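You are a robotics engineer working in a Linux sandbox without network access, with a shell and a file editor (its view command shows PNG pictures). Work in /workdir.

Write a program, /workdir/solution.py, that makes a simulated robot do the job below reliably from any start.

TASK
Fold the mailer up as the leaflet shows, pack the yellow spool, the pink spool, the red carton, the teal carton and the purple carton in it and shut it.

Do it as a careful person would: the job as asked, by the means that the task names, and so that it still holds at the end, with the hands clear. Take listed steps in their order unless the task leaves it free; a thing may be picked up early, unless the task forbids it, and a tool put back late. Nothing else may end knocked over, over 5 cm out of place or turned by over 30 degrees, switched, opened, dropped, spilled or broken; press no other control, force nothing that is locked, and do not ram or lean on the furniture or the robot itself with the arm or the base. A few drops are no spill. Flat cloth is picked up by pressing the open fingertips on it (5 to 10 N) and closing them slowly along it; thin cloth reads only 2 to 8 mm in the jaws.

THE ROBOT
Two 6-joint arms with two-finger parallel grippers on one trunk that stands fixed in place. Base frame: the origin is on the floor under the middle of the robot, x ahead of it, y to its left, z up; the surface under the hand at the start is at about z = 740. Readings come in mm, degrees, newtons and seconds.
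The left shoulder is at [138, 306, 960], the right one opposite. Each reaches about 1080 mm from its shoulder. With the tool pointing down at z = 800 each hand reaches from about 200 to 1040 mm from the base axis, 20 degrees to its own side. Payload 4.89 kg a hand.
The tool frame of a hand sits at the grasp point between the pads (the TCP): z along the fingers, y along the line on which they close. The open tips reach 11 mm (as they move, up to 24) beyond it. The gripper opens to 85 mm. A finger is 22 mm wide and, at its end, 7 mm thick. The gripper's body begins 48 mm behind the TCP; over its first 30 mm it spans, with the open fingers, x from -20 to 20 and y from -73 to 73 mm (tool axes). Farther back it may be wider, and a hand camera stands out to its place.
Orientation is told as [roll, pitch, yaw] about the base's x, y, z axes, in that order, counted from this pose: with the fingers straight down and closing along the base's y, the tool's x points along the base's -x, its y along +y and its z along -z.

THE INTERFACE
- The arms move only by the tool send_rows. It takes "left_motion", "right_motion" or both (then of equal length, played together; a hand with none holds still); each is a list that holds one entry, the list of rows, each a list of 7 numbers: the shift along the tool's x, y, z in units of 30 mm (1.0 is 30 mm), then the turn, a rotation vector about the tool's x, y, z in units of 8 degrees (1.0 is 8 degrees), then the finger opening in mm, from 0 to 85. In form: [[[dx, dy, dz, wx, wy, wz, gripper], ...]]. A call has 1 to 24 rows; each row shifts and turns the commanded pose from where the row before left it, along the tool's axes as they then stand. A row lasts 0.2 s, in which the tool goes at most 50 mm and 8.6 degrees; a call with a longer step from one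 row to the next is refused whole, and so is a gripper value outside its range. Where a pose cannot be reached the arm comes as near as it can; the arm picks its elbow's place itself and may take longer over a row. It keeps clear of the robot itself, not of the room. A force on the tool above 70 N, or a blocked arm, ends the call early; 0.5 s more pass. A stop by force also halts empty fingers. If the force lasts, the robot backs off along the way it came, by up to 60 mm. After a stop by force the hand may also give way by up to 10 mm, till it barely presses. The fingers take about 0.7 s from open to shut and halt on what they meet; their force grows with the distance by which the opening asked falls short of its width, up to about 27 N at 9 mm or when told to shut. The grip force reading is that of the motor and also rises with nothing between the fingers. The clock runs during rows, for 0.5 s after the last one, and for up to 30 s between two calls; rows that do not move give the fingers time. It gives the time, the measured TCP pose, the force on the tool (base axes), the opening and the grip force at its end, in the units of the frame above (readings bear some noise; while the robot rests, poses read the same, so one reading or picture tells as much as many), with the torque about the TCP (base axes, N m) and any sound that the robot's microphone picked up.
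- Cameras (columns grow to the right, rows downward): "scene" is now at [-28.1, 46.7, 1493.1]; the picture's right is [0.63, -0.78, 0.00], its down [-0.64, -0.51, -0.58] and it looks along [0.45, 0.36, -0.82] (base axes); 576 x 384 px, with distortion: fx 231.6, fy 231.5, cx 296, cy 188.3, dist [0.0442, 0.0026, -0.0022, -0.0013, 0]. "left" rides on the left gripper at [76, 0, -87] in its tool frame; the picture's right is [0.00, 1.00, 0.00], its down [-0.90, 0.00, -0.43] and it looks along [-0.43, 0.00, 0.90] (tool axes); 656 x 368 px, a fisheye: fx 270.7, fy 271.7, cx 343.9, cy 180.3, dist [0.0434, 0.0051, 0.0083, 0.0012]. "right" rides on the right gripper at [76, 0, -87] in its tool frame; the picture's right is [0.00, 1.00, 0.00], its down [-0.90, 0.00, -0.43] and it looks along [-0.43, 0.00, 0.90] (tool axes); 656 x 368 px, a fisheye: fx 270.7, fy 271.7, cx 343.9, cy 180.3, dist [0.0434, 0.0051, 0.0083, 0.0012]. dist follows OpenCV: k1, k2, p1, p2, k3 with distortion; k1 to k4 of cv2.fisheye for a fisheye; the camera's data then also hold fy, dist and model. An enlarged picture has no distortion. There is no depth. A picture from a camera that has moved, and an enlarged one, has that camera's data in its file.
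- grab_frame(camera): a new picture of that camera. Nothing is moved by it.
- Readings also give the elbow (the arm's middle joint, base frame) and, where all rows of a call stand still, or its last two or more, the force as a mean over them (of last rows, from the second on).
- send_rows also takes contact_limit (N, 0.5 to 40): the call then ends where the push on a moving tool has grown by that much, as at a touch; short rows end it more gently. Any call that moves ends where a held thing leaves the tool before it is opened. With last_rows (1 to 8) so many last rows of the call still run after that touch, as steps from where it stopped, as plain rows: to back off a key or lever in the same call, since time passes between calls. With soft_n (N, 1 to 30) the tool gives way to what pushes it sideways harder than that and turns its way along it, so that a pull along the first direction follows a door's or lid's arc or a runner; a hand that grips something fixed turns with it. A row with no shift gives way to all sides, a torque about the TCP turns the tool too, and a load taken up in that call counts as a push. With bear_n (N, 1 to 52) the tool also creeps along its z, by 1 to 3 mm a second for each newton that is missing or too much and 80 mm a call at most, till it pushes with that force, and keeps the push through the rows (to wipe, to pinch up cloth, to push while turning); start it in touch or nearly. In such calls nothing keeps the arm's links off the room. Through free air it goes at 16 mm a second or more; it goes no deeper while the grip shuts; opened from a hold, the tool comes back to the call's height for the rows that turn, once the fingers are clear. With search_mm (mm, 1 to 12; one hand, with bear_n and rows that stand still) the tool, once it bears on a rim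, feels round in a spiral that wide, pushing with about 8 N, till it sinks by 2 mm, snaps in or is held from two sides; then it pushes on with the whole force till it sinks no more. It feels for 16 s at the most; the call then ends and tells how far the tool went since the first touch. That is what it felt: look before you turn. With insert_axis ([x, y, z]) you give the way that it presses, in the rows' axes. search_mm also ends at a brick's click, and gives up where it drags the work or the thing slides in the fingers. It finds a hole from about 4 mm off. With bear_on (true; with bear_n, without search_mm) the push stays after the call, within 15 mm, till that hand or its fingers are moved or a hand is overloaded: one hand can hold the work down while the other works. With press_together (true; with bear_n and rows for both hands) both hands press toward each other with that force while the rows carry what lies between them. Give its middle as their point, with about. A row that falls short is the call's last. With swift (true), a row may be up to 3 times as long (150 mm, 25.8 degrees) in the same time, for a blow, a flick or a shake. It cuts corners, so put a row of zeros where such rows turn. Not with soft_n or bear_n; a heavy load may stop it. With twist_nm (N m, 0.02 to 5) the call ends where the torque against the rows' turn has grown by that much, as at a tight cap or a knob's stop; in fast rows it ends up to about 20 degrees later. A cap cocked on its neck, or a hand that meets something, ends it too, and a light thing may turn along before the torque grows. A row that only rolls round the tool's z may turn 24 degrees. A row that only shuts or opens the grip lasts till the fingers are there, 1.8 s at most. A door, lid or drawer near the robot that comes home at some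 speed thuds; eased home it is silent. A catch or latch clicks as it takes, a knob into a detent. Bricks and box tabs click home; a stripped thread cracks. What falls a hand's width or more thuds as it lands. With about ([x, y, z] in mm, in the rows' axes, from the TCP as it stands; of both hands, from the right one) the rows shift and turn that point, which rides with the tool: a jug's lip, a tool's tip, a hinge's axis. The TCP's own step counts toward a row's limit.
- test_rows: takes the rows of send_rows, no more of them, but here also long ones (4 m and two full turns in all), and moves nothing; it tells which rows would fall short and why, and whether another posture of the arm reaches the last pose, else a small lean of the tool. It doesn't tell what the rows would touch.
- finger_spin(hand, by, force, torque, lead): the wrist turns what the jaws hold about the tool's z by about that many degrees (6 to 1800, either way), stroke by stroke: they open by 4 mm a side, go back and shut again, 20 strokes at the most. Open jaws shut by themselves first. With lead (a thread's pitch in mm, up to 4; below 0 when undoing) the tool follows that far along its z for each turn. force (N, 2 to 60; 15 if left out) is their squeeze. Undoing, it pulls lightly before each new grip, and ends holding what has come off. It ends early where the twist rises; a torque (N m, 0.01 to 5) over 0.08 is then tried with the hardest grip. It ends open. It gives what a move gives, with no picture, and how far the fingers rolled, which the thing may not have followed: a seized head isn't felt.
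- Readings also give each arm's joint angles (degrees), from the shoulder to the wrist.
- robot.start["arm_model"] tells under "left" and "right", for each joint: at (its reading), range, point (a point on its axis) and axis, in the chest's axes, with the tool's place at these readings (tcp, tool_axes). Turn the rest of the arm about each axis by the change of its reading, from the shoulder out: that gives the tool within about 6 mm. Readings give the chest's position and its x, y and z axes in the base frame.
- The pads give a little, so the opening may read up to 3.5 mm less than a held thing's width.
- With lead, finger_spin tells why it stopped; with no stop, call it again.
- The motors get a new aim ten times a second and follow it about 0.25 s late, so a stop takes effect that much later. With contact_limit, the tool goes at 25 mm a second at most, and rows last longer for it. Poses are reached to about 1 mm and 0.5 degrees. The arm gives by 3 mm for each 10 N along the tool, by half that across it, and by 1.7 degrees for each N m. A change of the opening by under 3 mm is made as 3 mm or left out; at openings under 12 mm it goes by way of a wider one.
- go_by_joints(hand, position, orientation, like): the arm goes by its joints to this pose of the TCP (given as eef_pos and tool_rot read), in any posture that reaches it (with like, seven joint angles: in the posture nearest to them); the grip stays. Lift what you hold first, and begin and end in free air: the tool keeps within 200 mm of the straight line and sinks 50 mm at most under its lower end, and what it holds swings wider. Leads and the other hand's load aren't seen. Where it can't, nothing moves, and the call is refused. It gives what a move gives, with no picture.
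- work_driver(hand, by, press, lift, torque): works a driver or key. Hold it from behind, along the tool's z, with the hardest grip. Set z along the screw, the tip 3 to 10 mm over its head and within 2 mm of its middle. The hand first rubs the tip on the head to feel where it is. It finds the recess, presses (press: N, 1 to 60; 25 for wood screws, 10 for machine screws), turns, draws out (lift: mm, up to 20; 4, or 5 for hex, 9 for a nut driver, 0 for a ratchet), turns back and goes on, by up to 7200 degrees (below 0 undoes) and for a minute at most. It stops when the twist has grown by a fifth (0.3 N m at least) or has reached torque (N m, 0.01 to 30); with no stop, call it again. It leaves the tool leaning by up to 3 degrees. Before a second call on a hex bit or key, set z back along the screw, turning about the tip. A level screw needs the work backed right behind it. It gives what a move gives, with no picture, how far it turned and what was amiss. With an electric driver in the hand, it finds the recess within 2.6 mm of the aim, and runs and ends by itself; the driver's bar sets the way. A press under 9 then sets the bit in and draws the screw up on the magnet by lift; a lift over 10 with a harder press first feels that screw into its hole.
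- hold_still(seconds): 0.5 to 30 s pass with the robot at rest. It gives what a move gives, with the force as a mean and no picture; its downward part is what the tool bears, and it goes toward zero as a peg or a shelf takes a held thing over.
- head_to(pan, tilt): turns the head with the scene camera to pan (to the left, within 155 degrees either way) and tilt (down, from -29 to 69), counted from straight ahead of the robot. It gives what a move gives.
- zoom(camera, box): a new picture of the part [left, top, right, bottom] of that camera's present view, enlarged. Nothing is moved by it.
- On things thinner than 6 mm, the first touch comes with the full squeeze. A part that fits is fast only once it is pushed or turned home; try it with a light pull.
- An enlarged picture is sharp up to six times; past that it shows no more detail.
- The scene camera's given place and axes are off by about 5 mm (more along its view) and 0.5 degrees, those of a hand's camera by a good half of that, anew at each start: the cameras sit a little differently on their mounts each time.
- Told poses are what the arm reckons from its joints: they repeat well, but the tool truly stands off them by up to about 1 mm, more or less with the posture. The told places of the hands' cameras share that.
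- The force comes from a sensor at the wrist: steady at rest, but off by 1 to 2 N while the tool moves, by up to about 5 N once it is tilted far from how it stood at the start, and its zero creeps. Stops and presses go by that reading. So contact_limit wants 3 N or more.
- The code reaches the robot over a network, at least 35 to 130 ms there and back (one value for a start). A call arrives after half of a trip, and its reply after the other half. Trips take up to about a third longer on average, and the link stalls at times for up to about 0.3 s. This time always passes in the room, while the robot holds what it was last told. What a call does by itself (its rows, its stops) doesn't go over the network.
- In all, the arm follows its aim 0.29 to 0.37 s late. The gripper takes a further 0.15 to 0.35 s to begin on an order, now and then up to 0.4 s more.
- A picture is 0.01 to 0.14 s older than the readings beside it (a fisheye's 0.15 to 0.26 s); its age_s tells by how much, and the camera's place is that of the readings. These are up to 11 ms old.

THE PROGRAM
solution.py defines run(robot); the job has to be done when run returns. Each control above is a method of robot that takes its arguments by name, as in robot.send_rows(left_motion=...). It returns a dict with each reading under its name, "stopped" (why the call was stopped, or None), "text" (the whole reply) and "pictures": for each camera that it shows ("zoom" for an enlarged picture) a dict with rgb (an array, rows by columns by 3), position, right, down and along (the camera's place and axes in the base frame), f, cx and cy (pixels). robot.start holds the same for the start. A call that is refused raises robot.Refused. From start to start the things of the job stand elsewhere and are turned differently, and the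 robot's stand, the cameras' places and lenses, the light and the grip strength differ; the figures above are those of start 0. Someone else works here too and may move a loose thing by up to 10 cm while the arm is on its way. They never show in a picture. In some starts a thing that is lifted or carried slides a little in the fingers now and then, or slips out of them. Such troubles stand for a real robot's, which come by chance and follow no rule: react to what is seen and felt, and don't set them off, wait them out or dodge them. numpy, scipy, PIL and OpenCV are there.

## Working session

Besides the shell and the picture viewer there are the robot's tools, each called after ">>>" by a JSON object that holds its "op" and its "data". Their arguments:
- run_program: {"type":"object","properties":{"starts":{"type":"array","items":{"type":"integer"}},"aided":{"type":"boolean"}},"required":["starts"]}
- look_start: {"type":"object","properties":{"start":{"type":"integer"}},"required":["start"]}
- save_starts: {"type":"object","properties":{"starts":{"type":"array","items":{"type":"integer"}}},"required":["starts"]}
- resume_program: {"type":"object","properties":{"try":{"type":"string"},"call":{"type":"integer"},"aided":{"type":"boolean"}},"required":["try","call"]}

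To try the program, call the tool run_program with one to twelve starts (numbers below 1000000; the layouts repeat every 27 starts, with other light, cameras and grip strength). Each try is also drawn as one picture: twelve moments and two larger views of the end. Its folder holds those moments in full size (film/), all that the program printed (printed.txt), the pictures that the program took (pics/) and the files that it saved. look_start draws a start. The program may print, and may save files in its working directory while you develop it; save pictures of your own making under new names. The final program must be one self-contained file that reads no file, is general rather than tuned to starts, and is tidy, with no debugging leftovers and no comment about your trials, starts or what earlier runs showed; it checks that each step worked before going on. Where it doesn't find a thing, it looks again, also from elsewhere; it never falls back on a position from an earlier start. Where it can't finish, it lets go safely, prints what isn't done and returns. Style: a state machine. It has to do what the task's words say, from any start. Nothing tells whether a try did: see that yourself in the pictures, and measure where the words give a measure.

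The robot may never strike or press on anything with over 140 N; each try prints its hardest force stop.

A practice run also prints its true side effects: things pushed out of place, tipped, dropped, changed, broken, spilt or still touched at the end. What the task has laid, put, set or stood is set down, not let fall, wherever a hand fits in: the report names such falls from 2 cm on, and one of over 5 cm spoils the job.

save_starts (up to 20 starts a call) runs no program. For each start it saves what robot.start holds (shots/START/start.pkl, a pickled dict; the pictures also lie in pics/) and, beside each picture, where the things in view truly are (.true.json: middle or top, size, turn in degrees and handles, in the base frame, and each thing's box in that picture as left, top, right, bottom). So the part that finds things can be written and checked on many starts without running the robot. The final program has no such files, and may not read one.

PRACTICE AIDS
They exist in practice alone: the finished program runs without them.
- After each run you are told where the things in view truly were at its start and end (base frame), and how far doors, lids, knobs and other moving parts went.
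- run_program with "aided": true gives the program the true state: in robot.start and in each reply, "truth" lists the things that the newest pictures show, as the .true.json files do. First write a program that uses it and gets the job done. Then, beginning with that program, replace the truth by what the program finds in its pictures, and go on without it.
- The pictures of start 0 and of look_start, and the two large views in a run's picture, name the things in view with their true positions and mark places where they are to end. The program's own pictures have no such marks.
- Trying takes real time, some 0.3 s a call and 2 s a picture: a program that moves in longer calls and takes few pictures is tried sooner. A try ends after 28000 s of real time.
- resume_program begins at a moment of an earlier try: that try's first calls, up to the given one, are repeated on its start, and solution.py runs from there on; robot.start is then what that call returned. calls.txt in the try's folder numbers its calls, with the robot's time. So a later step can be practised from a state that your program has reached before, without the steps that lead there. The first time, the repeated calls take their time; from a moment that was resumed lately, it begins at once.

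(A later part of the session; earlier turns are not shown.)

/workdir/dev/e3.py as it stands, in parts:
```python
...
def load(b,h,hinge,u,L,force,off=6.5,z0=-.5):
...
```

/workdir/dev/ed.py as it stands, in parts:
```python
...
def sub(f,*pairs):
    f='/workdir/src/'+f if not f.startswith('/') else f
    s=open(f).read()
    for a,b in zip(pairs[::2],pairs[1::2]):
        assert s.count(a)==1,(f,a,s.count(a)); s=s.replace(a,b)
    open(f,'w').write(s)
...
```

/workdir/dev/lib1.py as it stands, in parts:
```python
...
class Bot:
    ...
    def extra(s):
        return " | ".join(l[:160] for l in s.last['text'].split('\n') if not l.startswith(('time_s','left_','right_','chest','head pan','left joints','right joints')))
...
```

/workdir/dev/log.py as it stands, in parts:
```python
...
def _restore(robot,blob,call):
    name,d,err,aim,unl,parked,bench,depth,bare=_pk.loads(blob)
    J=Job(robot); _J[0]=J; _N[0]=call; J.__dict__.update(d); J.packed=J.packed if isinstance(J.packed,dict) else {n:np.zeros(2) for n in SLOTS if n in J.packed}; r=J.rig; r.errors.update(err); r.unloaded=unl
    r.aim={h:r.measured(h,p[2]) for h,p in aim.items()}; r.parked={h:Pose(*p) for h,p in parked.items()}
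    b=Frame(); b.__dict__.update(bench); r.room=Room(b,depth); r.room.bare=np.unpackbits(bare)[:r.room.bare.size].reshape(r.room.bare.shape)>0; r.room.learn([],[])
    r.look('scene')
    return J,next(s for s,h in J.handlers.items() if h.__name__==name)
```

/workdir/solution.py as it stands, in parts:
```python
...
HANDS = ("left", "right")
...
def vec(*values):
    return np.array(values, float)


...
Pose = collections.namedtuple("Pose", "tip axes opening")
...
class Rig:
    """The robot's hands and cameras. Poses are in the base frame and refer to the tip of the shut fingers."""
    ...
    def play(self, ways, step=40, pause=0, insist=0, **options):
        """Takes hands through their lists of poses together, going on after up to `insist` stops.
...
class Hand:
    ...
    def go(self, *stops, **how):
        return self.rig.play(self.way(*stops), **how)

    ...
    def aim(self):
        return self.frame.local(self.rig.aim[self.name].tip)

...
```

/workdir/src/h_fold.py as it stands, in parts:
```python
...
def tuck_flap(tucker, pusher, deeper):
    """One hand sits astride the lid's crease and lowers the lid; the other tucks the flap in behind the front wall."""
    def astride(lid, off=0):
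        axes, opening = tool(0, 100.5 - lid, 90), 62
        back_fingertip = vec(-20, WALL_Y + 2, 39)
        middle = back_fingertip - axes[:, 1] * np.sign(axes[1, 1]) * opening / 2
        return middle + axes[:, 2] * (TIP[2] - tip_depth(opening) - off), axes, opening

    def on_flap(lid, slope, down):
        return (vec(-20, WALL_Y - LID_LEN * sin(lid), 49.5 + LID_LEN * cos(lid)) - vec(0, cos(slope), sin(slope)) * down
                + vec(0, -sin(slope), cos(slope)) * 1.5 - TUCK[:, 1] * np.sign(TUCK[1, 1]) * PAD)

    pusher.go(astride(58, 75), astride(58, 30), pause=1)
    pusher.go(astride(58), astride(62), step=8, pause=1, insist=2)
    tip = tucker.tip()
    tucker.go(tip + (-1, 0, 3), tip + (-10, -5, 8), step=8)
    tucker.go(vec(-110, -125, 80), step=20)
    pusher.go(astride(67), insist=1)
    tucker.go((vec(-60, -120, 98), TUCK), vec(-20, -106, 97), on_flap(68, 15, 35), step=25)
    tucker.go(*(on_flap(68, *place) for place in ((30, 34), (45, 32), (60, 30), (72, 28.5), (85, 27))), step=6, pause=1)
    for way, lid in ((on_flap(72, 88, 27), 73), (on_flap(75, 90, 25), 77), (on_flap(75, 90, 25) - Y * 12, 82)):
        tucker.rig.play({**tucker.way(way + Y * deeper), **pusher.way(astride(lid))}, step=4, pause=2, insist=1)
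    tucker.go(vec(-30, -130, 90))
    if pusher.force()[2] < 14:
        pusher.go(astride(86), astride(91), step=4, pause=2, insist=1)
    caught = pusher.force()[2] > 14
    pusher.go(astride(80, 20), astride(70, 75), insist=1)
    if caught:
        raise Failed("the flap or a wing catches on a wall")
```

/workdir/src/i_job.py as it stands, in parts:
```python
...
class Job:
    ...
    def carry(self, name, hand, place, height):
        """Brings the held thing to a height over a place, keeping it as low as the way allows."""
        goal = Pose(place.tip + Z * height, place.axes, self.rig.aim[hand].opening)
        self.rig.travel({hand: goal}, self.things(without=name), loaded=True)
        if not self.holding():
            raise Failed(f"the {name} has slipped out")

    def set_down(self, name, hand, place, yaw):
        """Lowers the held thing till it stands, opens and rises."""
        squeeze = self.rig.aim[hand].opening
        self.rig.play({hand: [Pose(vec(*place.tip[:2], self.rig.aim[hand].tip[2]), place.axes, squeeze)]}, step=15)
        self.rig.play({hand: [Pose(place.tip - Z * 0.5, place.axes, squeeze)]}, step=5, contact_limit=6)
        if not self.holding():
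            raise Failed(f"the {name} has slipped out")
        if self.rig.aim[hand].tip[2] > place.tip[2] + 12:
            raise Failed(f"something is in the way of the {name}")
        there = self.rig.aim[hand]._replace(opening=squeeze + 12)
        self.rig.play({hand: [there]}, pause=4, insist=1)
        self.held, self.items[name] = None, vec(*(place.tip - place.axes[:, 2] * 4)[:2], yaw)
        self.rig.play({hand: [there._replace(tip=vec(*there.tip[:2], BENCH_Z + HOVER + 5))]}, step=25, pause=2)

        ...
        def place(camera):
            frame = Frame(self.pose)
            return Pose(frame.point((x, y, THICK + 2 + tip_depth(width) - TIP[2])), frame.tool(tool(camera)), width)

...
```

```bash
cd /workdir && cat src/a_base.py src/b_arm.py src/g_rig.py
```

```text
"""Folds a card mailer, packs five things into it and shuts it.

Lengths are in mm, angles in degrees, forces in N. The mailer's own frame has its origin on the bench
under the middle of the base panel, x to the mailer's right and y toward the lid.
"""
import collections
import contextlib
import enum
import itertools
import math
import re

import cv2
import numpy as np
from scipy import ndimage
from scipy.spatial import cKDTree
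from scipy.spatial.transform import Rotation

BENCH_Z = 740.0
HANDS = ("left", "right")
OTHER = {"left": "right", "right": "left"}


class Failed(Exception):
    """A step did not work."""


# ---------------------------------------------------------------- geometry

def vec(*values):
    return np.array(values, float)


X, Y, Z = np.eye(3)


def sin(angle):
    return math.sin(math.radians(angle))


def cos(angle):
    return math.cos(math.radians(angle))


def wrap(angle):
    return (angle + 180) % 360 - 180


def heading(angle):
    return vec(cos(angle), sin(angle), 0)


def azimuth(v):
    return math.degrees(math.atan2(v[1], v[0]))


def spin(axis, angle):
    return Rotation.from_rotvec(np.radians(angle) * np.asarray(axis, float)).as_matrix()


def grid(xs, ys, z=0.0):
    gx, gy = np.meshgrid(xs, ys)
    return np.stack([gx, gy, np.full(gx.shape, z)], -1)


def from_rpy(rpy):
    return Rotation.from_euler("xyz", rpy, degrees=True).as_matrix() @ np.diag([-1.0, 1.0, -1.0])


def tool(camera, lean=0, toward=0):
    """Tool axes, fingers down: the camera's side faces one azimuth and the hand leans toward another."""
    return spin(heading(toward + 90), lean) @ from_rpy([0, 0, camera - 180])


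class Frame:
    """Axes standing on the bench. With mirror=-1, x is reversed and the two hands swap their parts."""

    def __init__(self, pose=(0, 0, 0), mirror=1):
        self.origin = vec(pose[0], pose[1], BENCH_Z)
        self.axes = spin(Z, pose[2]) * vec(mirror, 1, 1)
        self.mirror = mirror
        self.left, self.right = HANDS[::mirror]

    def point(self, p):
        return self.origin + np.asarray(p, float) @ self.axes.T

    def local(self, p):
        return (np.asarray(p, float) - self.origin) @ self.axes

    def tool(self, axes):
        return self.axes @ axes * vec(1, self.mirror, 1)

    def local_tool(self, axes):
        return self.axes.T @ axes * vec(1, self.mirror, 1)


# ---------------------------------------------------------------- the mailer

THICK = 3.0
SIDE_X, SIDE_LEN = 101.5, 48.2
EAR_Y = 68.2
WALL_Y, WALL_LEN, TOP_LEN, INNER_LEN = 71.5, 48.0, 7.0, 45.5
LID_LEN, FLAP_LEN = 133.1, 40.4
WING_X, WING_LEN = 96.8, 41.2
FLAP_Y = WALL_Y + WALL_LEN + LID_LEN
SIGN = {"left": -1, "right": 1}


def both_halves(half):
    return half + [(-x, y) for x, y in reversed(half)]


def make_panels():
    """Each panel's parent, a point on its crease, its direction away from the crease and its flat outline."""
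    panels = {
        "base": (None, (0, 0), (0, 1), both_halves([(101.5, -71.5), (101.5, 71.5)])),
        "front wall": ("base", (0, -71.5), (0, -1), both_halves([(103, -120), (103, -71.5)])),
        "wall top": ("front wall", (0, -119.5), (0, -1), both_halves([(100, -126.5), (100, -119.5)])),
        "inner wall": ("wall top", (0, -126.5), (0, -1), both_halves(
            [(39, -172.3), (41, -175.3), (71, -175.3), (73, -172.3), (96, -172.3), (99, -126.5)])),
        "back wall": ("base", (0, 71.5), (0, 1), both_halves([(103, 71.5), (103, 120)])),
        "lid": ("back wall", (0, 119.5), (0, 1), both_halves([(98, 119.5), (98, 252.6)])),
        "flap": ("lid", (0, 252.6), (0, 1), both_halves([(93, 252.6), (81, 293)])),
    }
    for side, s in SIGN.items():
        def placed(outline):
            return [(s * x, y) for x, y in outline][::s]
        panels[f"{side} side"] = ("base", (s * 101.5, 0), (s, 0), placed(
            [(101.5, -68.2), (149.7, -68.2), (149.7, 68.2), (101.5, 68.2)]))
        panels[f"{side} front ear"] = (f"{side} side", (0, -68.2), (0, -1), placed(
            [(104, -128.3), (137.8, -128.3), (147.8, -108), (147.8, -68.2), (104, -68.2)]))
        panels[f"{side} back ear"] = (f"{side} side", (0, 68.2), (0, 1), placed(
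            [(104, 68.2), (147.8, 68.2), (147.8, 103.5), (138, 123.5), (104, 123.5)]))
        panels[f"{side} wing"] = ("lid", (s * 96.8, 0), (s, 0), placed(
            [(96.8, 124.8), (106, 128.7), (117, 137.3), (126, 148), (137.4, 171), (137.4, 231.3), (96.8, 246.3)]))
    return panels


PANELS = make_panels()


def panel_frames(angles):
    """The turn and shift that take each panel from the flat blank to its folded place."""
    frames = {"base": (np.eye(3), np.zeros(3))}
    for name, (parent, crease, out, _) in PANELS.items():
        if parent:
            turn, shift = frames[parent]
            fold, pivot = spin(vec(out[1], -out[0], 0), angles.get(name, 0)), vec(*crease, THICK / 2)
            frames[name] = (turn @ fold, shift + turn @ (pivot - fold @ pivot))
    return frames


def rim(name, gap):
    """Points along a panel's flat outline, with the outline's direction at each."""
    corners = np.array([(*p, 0) for p in PANELS[name][3]], float)
    points, along = [], []
    for a, b in zip(corners, np.roll(corners, -1, 0)):
        length = np.linalg.norm(b - a)
        count = max(1, round(length / gap))
        points += [a + (b - a) * (i + 0.5) / count for i in range(count)]
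        along += [(b - a) / length] * count
    return np.array(points), np.array(along)


def surface(name, gap):
    """Points on and inside a panel's flat outline."""
    corners = np.array(PANELS[name][3], np.float32)
    (x0, y0), (x1, y1) = corners.min(0), corners.max(0)
    inside = [(x, y, 0) for x in np.arange(x0 + gap, x1, gap) for y in np.arange(y0 + gap, y1, gap)
              if cv2.pointPolygonTest(corners, (x, y), False) > 0]
    return np.concatenate([rim(name, gap)[0], np.reshape(inside, (-1, 3))])


SURFACES = {name: surface(name, 14) + Z * THICK / 2 for name in PANELS}


def card_points(angles):
    """Points all over the mailer, in its own frame."""
    return np.concatenate([SURFACES[name] @ turn.T + shift for name, (turn, shift) in panel_frames(angles).items()])


# ---------------------------------------------------------------- the arms

TIP = vec(0, 0, 23.8)
HAND_BALLS = 17
JOINT_RANGE = vec([-170, 170], [-95, 112], [2, 164], [-66, 273], [-170, 170], [-175, 175])


def shoulder(hand):
    return vec(60, -420 * SIGN[hand], 960)


def tip_depth(opening):
    """How far the fingertips reach beyond the TCP."""
    return -33.1 + math.sqrt(57.2 ** 2 - (opening / 2 - 5.5) ** 2)


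def dot(a, b):
    return (a * b).sum(-1)


def solve_arm(hand, tcp, axes):
    """Joint angles, spare reach and the points of the links, for any number of poses."""
    flip = vec(1, -SIGN[hand], 1)
    tcp, x, z = tcp * flip, axes[..., 0] * flip, axes[..., 2] * flip
    root, wrist3 = shoulder("left"), tcp - 242 * z
    d = wrist3 - root
    q1 = -np.arctan2(d[..., 1], d[..., 0]) - np.arcsin(np.minimum(134 / np.hypot(d[..., 0], d[..., 1]), 1))
    ahead = np.stack([np.cos(q1), -np.sin(q1), 0 * q1], -1)
    across = np.stack([np.sin(q1), np.cos(q1), 0 * q1], -1)
    link = np.cross(z, across)
    link /= np.linalg.norm(link, axis=-1, keepdims=True)
    wrist2 = wrist3 - 100 * link
    u, v = dot(wrist2 - root, ahead), wrist2[..., 2] - root[2]
    q3 = np.arccos(np.clip((u * u + v * v - 425 ** 2 - 392 ** 2) / (2 * 425 * 392), -1, 1))
    q2 = np.arctan2(u, v) - np.arctan2(392 * np.sin(q3), 425 + 392 * np.cos(q3))
    q4 = q2 + q3 + np.pi / 2 - np.arctan2(dot(link, ahead), link[..., 2])
    q5 = np.arccos(-dot(z, across))
    q6 = np.arctan2(dot(np.cross(link, x), z), -dot(link, x))
    elbow = root + 425 * (ahead * np.sin(q2)[..., None] + Z * np.cos(q2)[..., None])
    points = (wrist3, wrist2, wrist2 + 127 * across, elbow - 7 * across, elbow - 138 * across, root - 138 * across)
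    return np.degrees(np.stack([q1, q2, q3, q4, q5, q6], -1)), 817 - np.hypot(u, v), [p * flip for p in points]


def hand_balls(opening):
    """Spheres (x, y, z, radius) that fill the hand, in the tool's frame."""
    tip, knuckle = tip_depth(opening), 60 + 14 * opening / 85
    finger = [(opening / 2 + 4, tip - 11, 12), (opening / 2 + 7, tip - 32, 15),
              (knuckle * 0.4 + opening * 0.32, tip - 55, 17), (knuckle - 19, tip - 84 + opening / 4, 20),
              (20, -90, 27)]
    body = [(0, 0, -65, 24), (0, 0, -118, 42), (0, 0, -155, 42), (0, 0, -195, 42),
            (80, 0, -102, 30), (45, 0, -120, 22), (-38, 0, -105, 28)]
    return np.array([(0, s * y, z, r) for y, z, r in finger for s in (1, -1)] + body)


def arm_balls(hand, tcp, axes, opening):
    """Joint angles, spare reach and the spheres that fill hand and arm."""
    joints, spare, (wrist3, wrist2, wrist1, elbow2, elbow1, top) = solve_arm(hand, tcp, axes)
    own = hand_balls(opening)
    centres, radii = [tcp[..., None, :] + own[:, :3] @ np.swapaxes(axes, -1, -2)], [own[:, 3]]
    for a, b, places, radius in ((tcp, wrist3, (1, 1.12), 44), (wrist3, wrist2, (0.5, 1, 1.15), 44),
                                 (wrist2, wrist1, (-0.15, 0.5, 1, 1.12), 44),
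                                 (wrist1, elbow2, np.linspace(0.12, 1, 7), 50),
                                 (elbow1, top, np.linspace(0, 1, 7), 65)):
        t = np.array(places)[:, None]
        centres.append(a[..., None, :] * (1 - t) + b[..., None, :] * t)
        radii.append(np.full(len(t), radius))
    centres = np.concatenate(centres, -2)
    radii = np.broadcast_to(np.concatenate(radii)[:, None], centres.shape[:-1] + (1,))
    return joints, spare, np.concatenate([centres, radii], -1)


def ball_gap(a, b):
    apart = np.linalg.norm(a[..., :, None, :3] - b[..., None, :, :3], axis=-1)
    return (apart - a[..., :, None, 3] - b[..., None, :, 3]).min((-1, -2))


def joint_room(joints):
    return np.minimum(joints - JOINT_RANGE[:, 0], JOINT_RANGE[:, 1] - joints).min(-1)


# ---------------------------------------------------------------- moving the hands

Pose = collections.namedtuple("Pose", "tip axes opening")
LENS, GAZE = vec(76, 0, -87) - TIP, vec(-0.43, 0, 0.9)
LOAD_BALLS = np.array([(*(heading(a) * 30 + TIP - Z * 8), 10) for a in range(0, 360, 45)])


def turn_between(a, b):
    return np.degrees(Rotation.from_matrix(a.T @ b).as_rotvec())


def blend(a, b, count):
    turn = turn_between(a.axes, b.axes)
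    return [Pose(a.tip + (b.tip - a.tip) * t, a.axes @ spin(turn, t), b.opening) for t in np.linspace(0, 1, count + 1)[1:]]


def rows_between(a, b, step):
    return math.ceil(max(np.linalg.norm(b.tip - a.tip) / step, np.linalg.norm(turn_between(a.axes, b.axes)) / 8, 0.5))


def row(a, b):
    shift = a.axes.T @ (b.tip - b.axes @ TIP - a.tip) + TIP
    return [float(value) for value in (*shift / 30, *turn_between(a.axes, b.axes) / 8, b.opening)]


def lean_and_camera(axes):
    lean = np.cross(Z, -axes[:, 2])
    lean *= math.degrees(math.acos(min(-axes[2, 2], 1))) / (np.linalg.norm(lean) + 1e-9)
    return lean, azimuth(spin(lean, -1) @ axes[:, 0])


def sweep(hand, a, b, count=None):
    """Evenly spaced tips and axes from one pose to another, turning the way that the wrist allows."""
    (lean0, camera0), (lean1, camera1) = lean_and_camera(a.axes), lean_and_camera(b.axes)
    for turn in sorted(wrap(camera1 - camera0) + vec(0, 360, -360), key=abs):
        needed = max(np.linalg.norm(b.tip - a.tip) / 38, math.hypot(turn, np.linalg.norm(lean1 - lean0)) / 7.5)
        times = np.linspace(0, 1, count or int(needed) + 2)
        tips = a.tip + (b.tip - a.tip) * times[:, None]
        axes = np.array([spin(lean0 + (lean1 - lean0) * t, 1) @ tool(camera0 + turn * t) for t in times])
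        if abs(np.diff(solve_arm(hand, tips - axes @ TIP, axes)[0][:, 5])).max() < 180:
            break
    return tips, axes


class Rig:
    """The robot's hands and cameras. Poses are in the base frame and refer to the tip of the shut fingers."""

    def __init__(self, robot):
        self.robot, self.readings = robot, robot.start
        self.errors = {camera: np.zeros(6) for camera in ("scene", *HANDS)}
        self.aim = {hand: self.measured(hand, float(np.clip(self.width(hand), 0, 85))) for hand in HANDS}
        self.unloaded = {hand: np.zeros(3) for hand in HANDS}
        self.heard, self.room, self.parked, self.scene = "", None, {}, None

    def width(self, hand):
        return self.readings[f"{hand}_gripper_width"]

    def measured(self, hand, opening):
        axes = from_rpy(self.readings[f"{hand}_tool_rot"])
        return Pose(self.readings[f"{hand}_eef_pos"] + axes @ TIP, axes, opening)

    def force(self, hand):
        return self.readings[f"{hand}_ft_force"] - self.unloaded[hand]

    def tare(self, hand):
        self.unloaded[hand] = vec(*self.readings[f"{hand}_ft_force"])

    def call(self, control, **arguments):
        try:
            return getattr(self.robot, control)(**arguments)
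        except self.robot.Refused as refusal:
            raise Failed(f"{control} was refused: {refusal}") from None

    def wait(self, seconds):
        self.readings = self.call("hold_still", seconds=seconds)

    def play(self, ways, step=40, pause=0, insist=0, **options):
        """Takes hands through their lists of poses together, going on after up to `insist` stops.

        Returns whether a contact limit ended the move.
        """
        tracks = {hand: [self.aim[hand]] for hand in ways}
        for leg in range(max(map(len, ways.values()))):
            goals = {hand: way[min(leg, len(way) - 1)] for hand, way in ways.items()}
            count = max(rows_between(tracks[hand][-1], goal, step) for hand, goal in goals.items())
            for hand, goal in goals.items():
                tracks[hand] += blend(tracks[hand][-1], goal, count)
        for track in tracks.values():
            track += track[-1:] * pause
        for first in range(0, len(track) - 1, 24):
            parts = {hand: track[first:first + 25] for hand, track in tracks.items()}
            self.readings = self.call("send_rows", **options, **{
                f"{hand}_motion": [[row(a, b) for a, b in zip(part, part[1:])]] for hand, part in parts.items()})
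            self.heard += str(self.readings.get("heard") or "")
            stopped, short = self.readings["stopped"], "out of reach" in self.readings["text"]
            for hand, part in parts.items():
                self.aim[hand] = self.measured(hand, part[-1].opening) if stopped or short else part[-1]
            for hand in set(HANDS) - set(parts):
                if stopped and np.linalg.norm(self.force(hand)) < 4:
                    self.aim[hand] = self.measured(hand, self.aim[hand].opening)
            if stopped and "contact_limit" in options:
                return True
            if stopped and insist:
                done = first + max(int(re.search(r"row (\d+)|$", stopped)[1] or 0) - 2, 0)
                return self.play({hand: track[done + 1:] for hand, track in tracks.items()}, step, insist=insist - 1)
            if stopped or short:
                raise Failed(stopped or "a pose was out of reach")
        return False

    def crossing(self, hand, start, goal, count, things, loaded):
        """The lowest way from one pose to another that clears the things on the bench, its ease and the arm's spheres."""
        tips, axes = sweep(hand, start, goal, count)
        if loaded:
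            tips[:-1, 2] = start.tip[2]
        opening = max(start.opening, goal.opening)
        lifts = np.arange(0, 230, 6.0)
        raised = tips + lifts[:, None, None] * Z
        ease, balls = arm_ease(self.room, hand, raised, np.broadcast_to(axes, raised.shape + (3,)), opening)
        near = balls[..., :HAND_BALLS + 5, :]
        gap = (things.query(near[..., :3], distance_upper_bound=70)[0] - near[..., 3]).min(-1)
        if loaded:
            centres = (raised - axes @ TIP)[:, :, None] + LOAD_BALLS[:, :3] @ axes.transpose(0, 2, 1)
            gap = np.minimum(gap + 6, things.query(centres, distance_upper_bound=70)[0].min(-1) - 8)
        heights = tips[:, 2] + lifts[np.minimum(np.minimum(ease, gap), 8).argmax(0)]
        heights = np.where(heights > tips[:, 2], heights, 0)
        tips[:, 2] = np.maximum(tips[:, 2], ndimage.maximum_filter1d(heights, 3))
        tips[:, 2] = np.minimum(np.maximum.accumulate(tips[:, 2]), np.maximum.accumulate(tips[::-1, 2])[::-1])
        ease, balls = arm_ease(self.room, hand, tips, axes, opening)
        way = [Pose(tip, turn, goal.opening) for tip, turn in zip(tips, axes)]
        return [way[0]._replace(opening=start.opening)] + way[1:] + [goal], ease.min(), balls

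    def rehearse(self, stages, things, loaded):
        """The ways for a list of stages, and the least room that the arms have on them."""
        poses, all_ways, worst = dict(self.aim), [], 6
        for goals in stages:
            count = max(len(sweep(hand, poses[hand], goal)[0]) for hand, goal in goals.items())
            ways, balls = {}, {hand: arm_ease(self.room, hand, *pose)[1][None] for hand, pose in poses.items()}
            for hand, goal in goals.items():
                ways[hand], ease, balls[hand] = self.crossing(hand, poses[hand], goal, count, things, loaded)
                poses[hand], worst = goal, min(worst, ease + 6)
            gaps = ball_gap(balls["left"], balls["right"])
            worst = min(worst, gaps.min() - min(gaps[0], gaps[-1] if goals is stages[-1] else 8, 8) + 8, gaps.min() + 30)
            all_ways.append(ways)
        return worst, all_ways

    def travel(self, goals, things, loaded=False):
        """Brings hands to new poses through free air, one after the other or by way of a parking place if need be."""
        plans = [[goals]] + [[{hand: goals[hand]} for hand in order if hand in goals] for order in (HANDS, HANDS[::-1])]
        for hand in HANDS:
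            if OTHER[hand] in goals:
                plans.append([{hand: self.parked[hand]}] + [{h: goals[h]} for h in (OTHER[hand], hand) if h in goals])
        best = None
        for plan in plans:
            rehearsal = self.rehearse(plan, things, loaded)
            if best is None or rehearsal[0] > best[0] + 1:
                best = rehearsal
            if best[0] >= 6:
                break
        if best[0] < -10:
            raise Failed("the arms have no room for a move")
        for ways in best[1]:
            self.play(ways, step=45, pause=2 * (ways is best[1][-1]))
        for hand in goals:
            aim = self.aim[hand]
            actual = self.measured(hand, aim.opening)
            if np.linalg.norm(actual.tip - aim.tip) > 1.8 or np.linalg.norm(turn_between(actual.axes, aim.axes)) > 0.8:
                self.aim[hand] = actual
            self.tare(hand)

    def view(self, picture, camera):
        mount = self.aim[camera].axes if camera in HANDS else np.array(
            [picture[k] for k in ("right", "down", "along")]).T
        view = View(picture, camera, mount, self.readings, self.errors)
        if camera == "scene":
            self.scene = view
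        return self.balanced(view)

    def balanced(self, view):
        points = MAP[::3, ::3][self.room.top[::3, ::3]] if self.room else MAP[::3, ::3].reshape(-1, 3)
        position, (_, _, along) = view.placement()
        middle = position + along * (position[2] - BENCH_Z) / max(-along[2], 0.5)
        view.balance(points[np.linalg.norm((points - middle)[:, :2], axis=1) < 400][None])
        return view

    def look(self, camera):
        return self.view(self.call("grab_frame", camera=camera)["pictures"][camera], camera)

    def zoom(self, points):
        """An enlarged picture from the scene camera that takes in these points."""
        pixels, size = self.scene.project(points), self.scene.clear.shape[::-1]
        low, high = pixels.min(0) - 12, pixels.max(0) + 12
        half = max((high - low) / (3, 2)) * vec(1.5, 1)
        middle = np.clip((low + high) / 2, half, size - half)
        box = np.clip([middle - half, middle + half], 0, size).ravel()
        picture = self.call("zoom", camera="scene", box=[int(v) for v in box])["pictures"]["zoom"]
        return self.balanced(View(picture, "scene", self.scene.mount, self.readings, self.errors))

    def turn_head(self, pan, tilt):
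        self.readings = self.call("head_to", pan=float(pan), tilt=float(tilt))
        return self.look("scene")

    def find_parking(self, work):
        for hand in HANDS:
            tips = grid((320, 380, 440), -SIGN[hand] * np.arange(300, 720, 40), BENCH_Z + 290).reshape(-1, 3)
            ease = arm_ease(self.room, hand, tips, np.tile(tool(180), (len(tips), 1, 1)))[0]
            away = np.minimum(np.linalg.norm(tips[:, :2] - work[:2], axis=1), 430)
            self.parked[hand] = Pose(tips[(np.minimum(ease, 30) + away / 10 - abs(tips[:, 1]) / 100).argmax()], tool(180), 0)

    def ease_alone(self, hand, tip, axes, opening=0):
        """How comfortably an arm takes these poses while the other one is parked, and its spheres."""
        ease, balls = arm_ease(self.room, hand, tip, axes, opening)
        parked = arm_ease(self.room, OTHER[hand], *self.parked[OTHER[hand]])[1]
        return np.minimum(ease, ball_gap(balls, parked) - 12), balls

    def viewpoints(self, hand, target, count):
        """Poses from which a hand's camera looks at a point, from well different sides."""
        options = []
        for camera, lean, distance in itertools.product(range(0, 360, 20), (20, 0, -15), (310, 370, 450)):
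            axes = tool(camera, lean, camera + 180)
            tip = target - axes @ (GAZE * distance + LENS)
            ease = self.ease_alone(hand, tip, axes)[0]
            detour = abs(solve_arm(hand, tip, axes)[0][5]) / 12
            if ease > 12 and tip[2] > BENCH_Z + 150:
                options.append((lean / 3 - distance / 15 - detour, camera, Pose(tip, axes, 0)))
        groups = itertools.combinations(options, min(count, len(options)))
        best = max(groups, key=lambda group: sum(option[0] for option in group)
                   + sum(min(abs(wrap(a[1] - b[1])), 140) / 3 for a, b in itertools.combinations(group, 2)))
        return [option[2] for option in best]


class Hand:
    """One hand, moved in a frame on the bench."""

    def __init__(self, rig, name, frame):
        self.rig, self.name, self.frame = rig, name, frame

    def way(self, *stops):
        """Poses for a list of stops: a tip, or a tip (None to stay) with axes (None to keep) and an opening."""
        poses = [self.rig.aim[self.name]]
        for stop in stops:
            tip, axes, opening = (*stop, None)[:3] if isinstance(stop, tuple) else (stop, None, None)
            last = poses[-1]
            poses.append(Pose(last.tip if tip is None else self.frame.point(tip),
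                              last.axes if axes is None else self.frame.tool(axes),
                              last.opening if opening is None else opening))
        return {self.name: poses[1:]}

    def go(self, *stops, **how):
        return self.rig.play(self.way(*stops), **how)

    def grip(self, opening, pause=3):
        self.go((None, None, opening), pause=pause, insist=2)
        return self.rig.width(self.name)

    def aim(self):
        return self.frame.local(self.rig.aim[self.name].tip)

    def tip(self):
        return self.frame.local(self.rig.measured(self.name, 0).tip)

    def force(self):
        return self.rig.force(self.name) @ self.frame.axes

    def rise(self, height):
        tip = self.tip()
        self.go(tip + Z * 10, vec(*tip[:2], max(height, tip[2] + 12)), insist=1)
```

```bash
cd /workdir && cat dev/log.py dev/ed.py && dev/res 054 2 433
```

```text
# ---- dev logging
import time as _time
np.set_printoptions(suppress=True,precision=1,linewidth=220)
_T={}; _F=open('log.txt','w'); _J=[None]; _N=[0]
def _log(*a): print(*a,file=_F,flush=True)
def _ab(n): return ''.join(w[0] for w in n.split()[1:]) if n!='mailer lid' else 'lid'
def _truth(L):
    fresh=[t for t in L.get('truth',[])]
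    for t in fresh: _T[t['name']]=t
    return ' '.join(f"{_ab(t['name'])}={t['now']:.0f}" for t in sorted(fresh,key=lambda t:t['name']) if 'now' in t and t['name'].startswith('mailer') and abs(t['now'])>1.5)
_call=Rig.call
def _c(self,control,**a):
    L=_call(self,control,**a); _N[0]+=1; s=_truth(L); J=_J[0]
    if control=='send_rows' and J.pose is not None:
        f=Frame(J.pose); o=[]
        for h in HANDS:
            if h+'_motion' in a:
                ax=from_rpy(L[h+'_tool_rot']); o.append(f"{h[0]}{f.local(L[h+'_eef_pos']+ax@TIP)} F{(L[h+'_ft_force']-self.unloaded[h])@f.axes} w{L[h+'_gripper_width']}")
        ex=[l[:70]+l[70:][-70:]*('reach' in l) for l in L['text'].split('\n') if not l.startswith(('time_s','left_','right_','chest','head pan','left joints','right joints','stops so far'))]
        import sys; fr=sys._getframe(1); names=[]
        while fr: 
            if fr.f_code.co_name not in('play','go','_w','run','<module>','travel','grip') and fr.f_globals is globals(): names.append(f'{fr.f_code.co_name}:{fr.f_lineno}')
            fr=fr.f_back
        _log(' ',_N[0],L['time_s'],names[0] if names else '',*o,'|',s,*ex,L.get('heard') or '')
    return L
Rig.call=_c
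def _wrap(name):
    f=getattr(Job,name)
    def _w(self,*a,**k):
        _J[0]=self
        if name not in('locate','travel'): _log('##',name,*[x for x in a if isinstance(x,str)],'call',_N[0],'t',self.rig.readings['time_s'],'cpu',round(_time.process_time()))
        try: r=f(self,*a,**k)
        except Failed as e: _log('!! FAILED',name,e); raise
        m=_T.get('mailer')
        if name in('locate','calibrate'):
            _log('  @',name,self.pose,'err',m and np.array([*(self.pose[:2]-m['centre'][:2]),wrap(self.pose[2]-m['yaw'])]),'tilt',m and m['tilt'],'share',_S[0],'|',' '.join(f"{_ab(n)}={t['now']:.0f}" for n,t in sorted(_T.items()) if 'now' in t and n.startswith('mailer') and abs(t['now'])>1.5))
        if name=='calibrate': _log('   errors',*self.rig.errors.values())
        if name in('survey','pick','put_aside','pack_item'):
            _log('   items',*[f"{n.split()[0]}{p}"+(f"e{p[:2]-_T[n]['centre'][:2]}" if n in _T else '') for n,p in self.items.items() if name=='survey' or any(n is x or (isinstance(x,str) and n==x) for x in a) or (name=='pack_item' and n in self.packed)])
        if name=='survey':
            import pickle; pickle.dump((self.rig.room.__dict__|{'bench':self.rig.room.bench.__dict__},self.pose,self.items),open('room.pkl','wb'))
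        return r
    setattr(Job,name,_w)
for _n in('survey','arrange','fold_side','fold_ears','fold_front','crease_wing','crease_flap','fold_back','pack_item','shut_lid','locate','calibrate','pick','put_aside','slide','search_item'): _wrap(_n)
_fi=fit_item
def fit_item(view,name,near,floor=0.0):
    r=_fi(view,name,near,floor); import sys
    if sys._getframe(1).f_code.co_name!='find_item': _log('   fit',name,view.camera,r[0],round(r[1],2),r[0][:2]-_T[name]['centre'][:2] if name in _T else '')
    return r
_S=[0]; _fit=fit_mailer
def fit_mailer(*a,**k):
    r=_fit(*a,**k); _S[0]=round(r[2],2); return r
import pickle as _pk
_SN={}
def _snap(J,name):
    r=J.rig
    if r.room is None or J.places is None: return
    d={k:v for k,v in J.__dict__.items() if k not in('rig','handlers','held','steps')}
    _SN[_N[0]]=_pk.dumps((name,d,r.errors,{h:tuple(p) for h,p in r.aim.items()},r.unloaded,{h:tuple(p) for h,p in r.parked.items()},r.room.bench.__dict__,r.room.depth,np.packbits(r.room.bare)))
    _pk.dump(_SN,open('snaps.pkl','wb'))
def _ws(name):
    f=getattr(Job,name)
    def _w(self): _snap(self,name); return f(self)
    _w.__name__=name
    setattr(Job,name,_w)
for _n in('arrange','fold_side','fold_ears','fold_front','crease_wing','crease_flap','fold_back','pack_item','shut_lid'): _ws(_n)
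def _restore(robot,blob,call):
    name,d,err,aim,unl,parked,bench,depth,bare=_pk.loads(blob)
    J=Job(robot); _J[0]=J; _N[0]=call; J.__dict__.update(d); J.packed=J.packed if isinstance(J.packed,dict) else {n:np.zeros(2) for n in SLOTS if n in J.packed}; r=J.rig; r.errors.update(err); r.unloaded=unl
    r.aim={h:r.measured(h,p[2]) for h,p in aim.items()}; r.parked={h:Pose(*p) for h,p in parked.items()}
    b=Frame(); b.__dict__.update(bench); r.room=Room(b,depth); r.room.bare=np.unpackbits(bare)[:r.room.bare.size].reshape(r.room.bare.shape)>0; r.room.learn([],[])
    r.look('scene')
    return J,next(s for s,h in J.handlers.items() if h.__name__==name)
import os
def sub(f,*pairs):
    f='/workdir/src/'+f if not f.startswith('/') else f
    s=open(f).read()
    for a,b in zip(pairs[::2],pairs[1::2]):
        assert s.count(a)==1,(f,a,s.count(a)); s=s.replace(a,b)
    open(f,'w').write(s)
def cut(f,a,b,new):
    f='/workdir/src/'+f; s=open(f).read(); assert s.count(a)==1,(a,s.count(a)); i=s.index(a); j=s.index(b,i+1) if b else len(s); open(f,'w').write(s[:i]+new+s[j:])
2055 solution.py
21:25:39
```

>>> {"op": "resume_program", "data": {"try": "054_start2", "call": 433, "aided": true}}

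```text
start 2: the program ran to its end; ended at 741 s after 31 calls; force stops 0; side effects: none; picture: runs/055_start2/film.png
truly, at the start (base frame, mm): mailer middle [673.0, 45.0, 741.0], turned -137.0 degrees; yellow spool middle [812.0, 258.0, 748.0], turned -116.0 degrees; mailer inside top [674.0, 44.0, 743.0], turned -137.0 degrees; pink spool middle [952.0, 188.0, 748.0], turned -91.0 degrees; red carton middle [299.0, -112.0, 748.0], turned -108.0 degrees; teal carton middle [452.0, -68.0, 748.0], turned 93.0 degrees; purple carton middle [641.0, -209.0, 748.0], turned 85.0 degrees; mailer inner wall middle [571.0, 155.0, 741.0], turned to -0.0 degrees (shut 90.0, open 0.0); mailer left front ear middle [699.0, 202.0, 741.0], turned to -0.0 degrees (shut 90.0, open 0.0); mailer wall top middle [590.0, 135.0, 741.0], turned to -0.0 degrees (shut 90.0, open 0.0); mailer right lid wing middle [717.0, -172.0, 741.0], turned to 0.0 degrees (shut 90.0, open 0.0); mailer front wall middle [608.0, 115.0, 741.0], turned to -0.0 degrees (shut 90.0, open 0.0); mailer right back ear middle [646.0, -110.0, 741.0], turned to 0.0 degrees (shut 90.0, open 0.0); mailer left side middle [765.0, 130.0, 741.0], turned to 0.0 degrees (shut 90.0, open 0.0); mailer right side middle [581.0, -40.0, 741.0], turned to 0.0 degrees (shut 90.0, open 0.0); mailer right front ear middle [515.0, 31.0, 741.0], turned to -0.0 degrees (shut 90.0, open 0.0)
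truly, at the end (base frame, mm): 
truly, parts that move: mailer inner wall turns from 90 (shut) to 0 (open) degrees: -0 at the start, -0 to 122 on the way, 88.5 at the end; mailer left front ear turns from 90 (shut) to 0 (open) degrees: -0 at the start, -55.3 to 148 on the way, 89.6 at the end; mailer wall top turns from 90 (shut) to 0 (open) degrees: -0 at the start, -0 to 92.1 on the way, 90.6 at the end; mailer right lid wing turns from 90 (shut) to 0 (open) degrees: 0 at the start, 0 to 159.9 on the way, 91.9 at the end; mailer front wall turns from 90 (shut) to 0 (open) degrees: -0 at the start, -0 to 93 on the way, 89.4 at the end; mailer right back ear turns from 90 (shut) to 0 (open) degrees: 0 at the start, -62.7 to 163.6 on the way, 89.4 at the end; mailer left side turns from 90 (shut) to 0 (open) degrees: 0 at the start, 0 to 153.8 on the way, 89.5 at the end; mailer right side turns from 90 (shut) to 0 (open) degrees: 0 at the start, 0 to 156 on the way, 89.5 at the end
```

```bash
cd /workdir && cat runs/055_start2/printed.txt; dev/lg 055 2 0 9999 260
```

```text
## shut_lid call 434 t 685.8 cpu 1
 435 691.6 approach:1519 l[19.2 265.1 171.1] F[-0.9 -1.2 -0.1] w0.0 r[94.5 -69.4 90.1] F[0.7 -0.1 -0.4] w0.0 | fw=89 iw=88 lid=2 lf=49 rbe=94 rfe=90 rlw=93 rs=90 wt=91 
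 436 692.7 approach:1519 l[19.3 265. 170.9] F[-1. -1.1 -0.4] w0.0 r[94.6 -69.5 89.8] F[0.8 -0.5 0.] w0.0 | fw=89 iw=88 lid=2 lf=49 rbe=94 rfe=90 rlw=93 rs=90 wt=91 
 440 694.5 hold_corner:1170 r[94.2 -68.2 62.] F[0.3 -0. 0.5] w0.0 | fw=89 iw=88 lid=2 lf=49 rbe=94 rfe=90 rlw=93 rs=90 wt=91 
 441 696.0 hold_corner:1171 r[93.5 -68.3 53.2] F[1.1 -1. 7.8] w0.0 | fw=89 iw=88 lid=2 lf=49 rbe=94 rfe=90 rlw=93 rs=90 wt=91 
 442 697.4 swing_lid:1345 l[19.2 260.8 55.6] F[0.2 0.6 0.1] w0.0 | fw=89 iw=88 lid=2 lf=49 rbe=94 rfe=90 rlw=93 rs=90 wt=91 
 443 702.9 swing_lid:1346 l[19.9 42.4 88.] F[0.5 1.9 4.] w0.0 | bw=91 fw=89 lid=47 lf=49 rbe=94 rfe=90 rlw=93 rs=90 wt=91 
 444 704.2 swing_lid:1346 l[20. 34.4 76.1] F[0.1 1.5 3.2] w0.0 | bw=91 fw=89 lid=62 lf=49 rbe=94 rfe=90 rlw=93 rs=90 wt=91 
 445 706.0 swing_lid:1349 l[19.8 110.9 116.1] F[0.9 0.3 0.] w0.0 | bw=59 fw=89 iw=88 lid=33 lf=49 rfe=90 rlw=93 rs=90 wt=91 
 446 709.9 tuck_flap:1364 l[20.2 67.9 78.6] F[-0.1 1.9 2.1] w62.0 | bw=80 fw=89 iw=88 lid=42 rbe=94 rfe=90 rlw=93 rs=90 wt=91 
 447 711.8 tuck_flap:1365 l[19.5 46.9 55.2] F[0.3 2. 2.8] w61.6 | bw=91 lbe=95 lid=58 lf=49 rbe=94 rfe=90 rlw=93 rs=90 wt=91 
 448 713.1 tuck_flap:1367 r[104. -72.7 61.1] F[0. 0. -0.3] w0.0 | bw=91 lbe=95 lid=58 lf=49 rbe=94 rfe=90 rlw=93 rs=90 wt=91 
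 449 714.5 tuck_flap:1368 r[110.9 -125.2 80.2] F[0.6 -0.1 0.1] w0.0 | bw=91 lbe=95 llw=91 lid=57 lf=49 rbe=94 rfe=90 rlw=93 rs=90 
 450 715.4 tuck_flap:1369 l[19.8 45.9 52.7] F[0.6 2.1 2.5] w62.0 | bw=91 lbe=95 llw=91 lid=62 lf=49 rbe=94 rfe=90 rlw=93 rs=90 
 451 717.5 tuck_flap:1370 r[20.5 -91.4 88.4] F[-1.3 -0.3 -0.7] w0.0 | bw=91 fw=89 iw=88 lid=62 lf=49 rbe=94 rfe=90 rlw=93 wt=91 
 452 720.5 tuck_flap:1371 r[20.2 -62.6 69.5] F[-0.9 -4.3 -0.9] w0.0 | bw=84 fw=89 iw=88 lid=68 lf=98 rbe=92 rfe=90 rlw=93 wt=91 
 453 722.2 tuck_flap:1373 l[19.9 44.9 51.6] F[-0.9 2.4 7.8] w63.2 r[20.6 -62.5 59.9] F[-0.7 -4.7 -1.4] w0.0 | bw=85 fw=89 iw=88 lid=73 lf=102 rbe=89 rfe=90 rlw=92 wt=91 
 454 723.7 tuck_flap:1373 l[20. 43.7 49.9] F[-0.8 2.5 8.1] w63.2 r[20.4 -63. 55.1] F[-0.8 -3.8 -1.7] w0.0 | bw=85 fw=89 iw=88 lid=76 lf=102 rbe=89 rfe=90 rlw=92 wt=91 
 455 725.2 tuck_flap:1373 l[19.8 43.7 47.6] F[-0.1 2.2 3.4] w62.4 r[20.9 -68. 56.4] F[-1.1 -0.5 -0.2] w0.0 | bw=86 fw=89 iw=88 lid=80 lf=92 rbe=89 rfe=90 rlw=92 wt=91 stopped in row 3 (left hand): the held thing left the tool; the comman 
 456 726.9 tuck_flap:1373 l[19.9 42.7 44.] F[0.1 1.8 4.3] w62.4 r[20.1 -74.4 55.2] F[-1.4 -0.2 -0.2] w0.0 | bw=87 fw=89 iw=88 lid=84 lf=92 rbe=89 rfe=90 rlw=92 wt=91 
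 457 728.1 tuck_flap:1374 r[29.8 -130.1 89.9] F[-1.3 0. 0.] w0.0 | bw=87 fw=89 lbe=89 lid=84 lf=92 rbe=89 rlw=92 rs=90 wt=91 
 458 729.6 tuck_flap:1376 l[20.4 42.3 38.2] F[0.1 2. 2.3] w62.0 | bw=88 fw=89 iw=88 lbe=89 lid=94 rbe=89 rlw=92 rs=90 wt=91 
 459 731.1 tuck_flap:1378 l[20.6 81.7 113.3] F[-0.2 0.5 0.] w61.6 | bw=88 fw=89 iw=88 lbe=89 lid=94 lf=86 rbe=89 rfe=90 wt=91 
 464 741.4 park:1492 l[-362.6 -241.7 288.] F[0.3 1. -0.7] w0.0 r[357.8 -250.4 289.8] F[-0.9 0.7 0.] w0.0 | 
```

View /workdir/runs/055_start2/film.png

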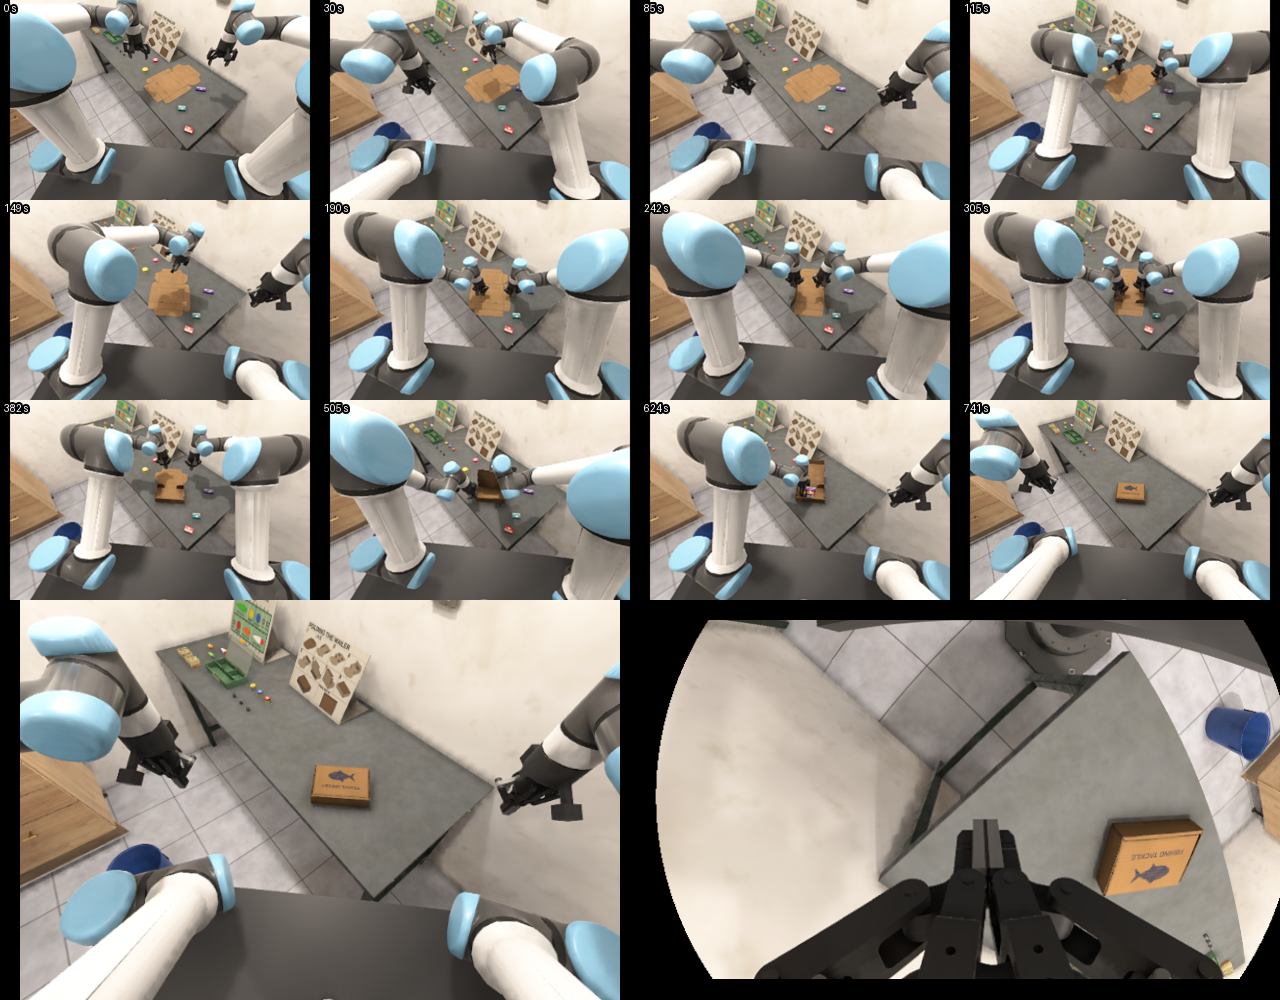

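```bash
cd /workdir && cat > dev/res <<'E'
#!/usr/bin/env python3
# res RUN START CALL [RUN START CALL ...] [extra.py]: build a resume version of solution.py (chooses the snapshot by the hands' places)
import sys,pickle,base64,zlib,subprocess
args=[a for a in sys.argv[1:] if not a.endswith('.py')]; extra=[a for a in sys.argv[1:] if a.endswith('.py')]
S=[]
for run,start,call in zip(args[::3],args[1::3],args[2::3]):
    call=int(call); sn=pickle.load(open(f'/workdir/runs/{run}_start{start}/snaps.pkl','rb'))
    if call not in sn: print(run,start,{k:pickle.loads(v)[0] for k,v in sn.items()}); sys.exit()
    S.append((call,base64.b64encode(zlib.compress(sn[call]))))
open('/workdir/dev/r_.py','w').write(f'''
import base64,zlib
_SS={S!r}
def _resume(robot):
    r=Rig(robot); bl=[(c,zlib.decompress(base64.b64decode(b))) for c,b in _SS]
    c,b=min(bl,key=lambda cb:sum(np.linalg.norm(_pk.loads(cb[1])[3][h][0]-r.aim[h].tip) for h in HANDS))
    return _restore(robot,b,c)
def run(robot):
    J,state=_resume(robot); J.run(state)
''')
subprocess.run(['/workdir/dev/build','dev/log.py','dev/r_.py',*extra])
E
cat > dev/p1.py <<'E'
from ed import *
sub('h_fold.py','pusher.go(astride(86), astride(91), step=4','pusher.go(astride(86), astride(89.5), step=4')
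sub('i_job.py','''        squeeze = self.rig.aim[hand].opening
        self.rig.play({hand: [Pose(vec(''','''        squeeze = self.held[2].opening - 5
        self.rig.play({hand: [Pose(vec(''',
'goal = Pose(place.tip + Z * height, place.axes, self.rig.aim[hand].opening)','goal = Pose(place.tip + Z * height, place.axes, self.held[2].opening - 5)')
E
cd dev && python3 p1.py && cd .. && dev/res 054 103 492 054 117 407 054 105 225; grep "^##" runs/054_start105/log.txt | head -30
```

```text
2059 solution.py
21:51:22
## survey call 0 t 0.0 cpu 1
## calibrate call 3 t 0.0 cpu 2
## arrange call 23 t 67.4 cpu 35
## put_aside red carton call 25 t 67.4 cpu 37
## pick red carton call 25 t 67.4 cpu 42
## arrange call 38 t 107.2 cpu 45
## put_aside purple carton call 39 t 107.2 cpu 46
## pick purple carton call 39 t 107.2 cpu 51
## arrange call 53 t 140.6 cpu 54
## slide call 55 t 140.6 cpu 55
## arrange call 74 t 158.5 cpu 57
## put_aside teal carton call 77 t 158.5 cpu 58
## pick teal carton call 77 t 158.5 cpu 63
## search_item teal carton call 83 t 177.0 cpu 64
## arrange call 99 t 201.9 cpu 70
## slide call 101 t 201.9 cpu 71
## arrange call 115 t 215.3 cpu 72
## slide call 118 t 215.3 cpu 73
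## arrange call 132 t 227.2 cpu 74
## calibrate call 135 t 227.2 cpu 75
## fold_side call 148 t 262.1 cpu 78
## fold_side call 174 t 296.1 cpu 79
## fold_ears call 201 t 329.1 cpu 81
## fold_ears call 225 t 361.3 cpu 83
## fold_front call 249 t 393.9 cpu 85
## arrange call 301 t 498.4 cpu 86
## fold_front call 307 t 498.4 cpu 87
## arrange call 321 t 520.0 cpu 89
## slide call 335 t 529.2 cpu 91
## arrange call 349 t 543.7 cpu 93
```

>>> {"op": "resume_program", "data": {"try": "054_start103", "call": 492, "aided": true}}

```text
start 103: the program ran to its end; ended at 869 s after 31 calls; force stops 0; side effects: none; picture: runs/056_start103/film.png
truly, at the start (base frame, mm): mailer middle [635.0, 385.0, 741.0], turned 61.0 degrees; yellow spool middle [376.0, 691.0, 748.0], turned 107.0 degrees; mailer inside top [633.0, 386.0, 743.0], turned 61.0 degrees; pink spool middle [589.0, 645.0, 748.0], turned -84.0 degrees; red carton middle [372.0, 273.0, 748.0], turned 180.0 degrees; teal carton middle [576.0, 102.0, 748.0], turned 97.0 degrees; purple carton middle [397.0, 158.0, 748.0], turned 63.0 degrees; bell sinker middle [405.0, 960.0, 753.0], turned -90.0 degrees; bell sinker middle [405.0, 1030.0, 753.0], turned -90.0 degrees; red bead pot middle [515.0, 960.0, 753.0], turned -90.0 degrees; mailer lid flap middle [397.0, 519.0, 741.0], turned to 0.0 degrees (shut 90.0, open 0.0); mailer right lid wing middle [526.0, 578.0, 741.0], turned to 0.0 degrees (shut 90.0, open 0.0); mailer left side middle [573.0, 276.0, 741.0], turned to 0.0 degrees (shut 90.0, open 0.0); blue swivel pot middle [515.0, 1030.0, 753.0], turned -90.0 degrees; mailer left front ear middle [658.0, 228.0, 741.0], turned to -0.0 degrees (shut 90.0, open 0.0); bell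 sinker middle [405.0, 1100.0, 753.0], turned -90.0 degrees
truly, at the end (base frame, mm): mailer middle [486.0, 147.0, 741.0], turned -85.0 degrees
truly, parts that move: mailer lid flap turns from 90 (shut) to 0 (open) degrees: 0 at the start, 0 to 98.9 on the way, 87.4 at the end; mailer right lid wing turns from 90 (shut) to 0 (open) degrees: 0 at the start, -0.1 to 159 on the way, 92 at the end; mailer left side turns from 90 (shut) to 0 (open) degrees: 0 at the start, 0 to 157.6 on the way, 89.7 at the end; mailer left front ear turns from 90 (shut) to 0 (open) degrees: -0 at the start, -68.1 to 144.1 on the way, 89.6 at the end; mailer lid turns from 90 (shut) to 0 (open) degrees: 0 at the start, 0 to 92 on the way, 92 at the end; mailer back wall turns from 90 (shut) to 0 (open) degrees: -0 at the start, -0.1 to 90.7 on the way, 87.3 at the end; mailer left back ear turns from 90 (shut) to 0 (open) degrees: 0 at the start, -68.1 to 164.9 on the way, 89.4 at the end; mailer right back ear turns from 90 (shut) to 0 (open) degrees: 0 at the start, -57.6 to 166 on the way, 89.4 at the end
```

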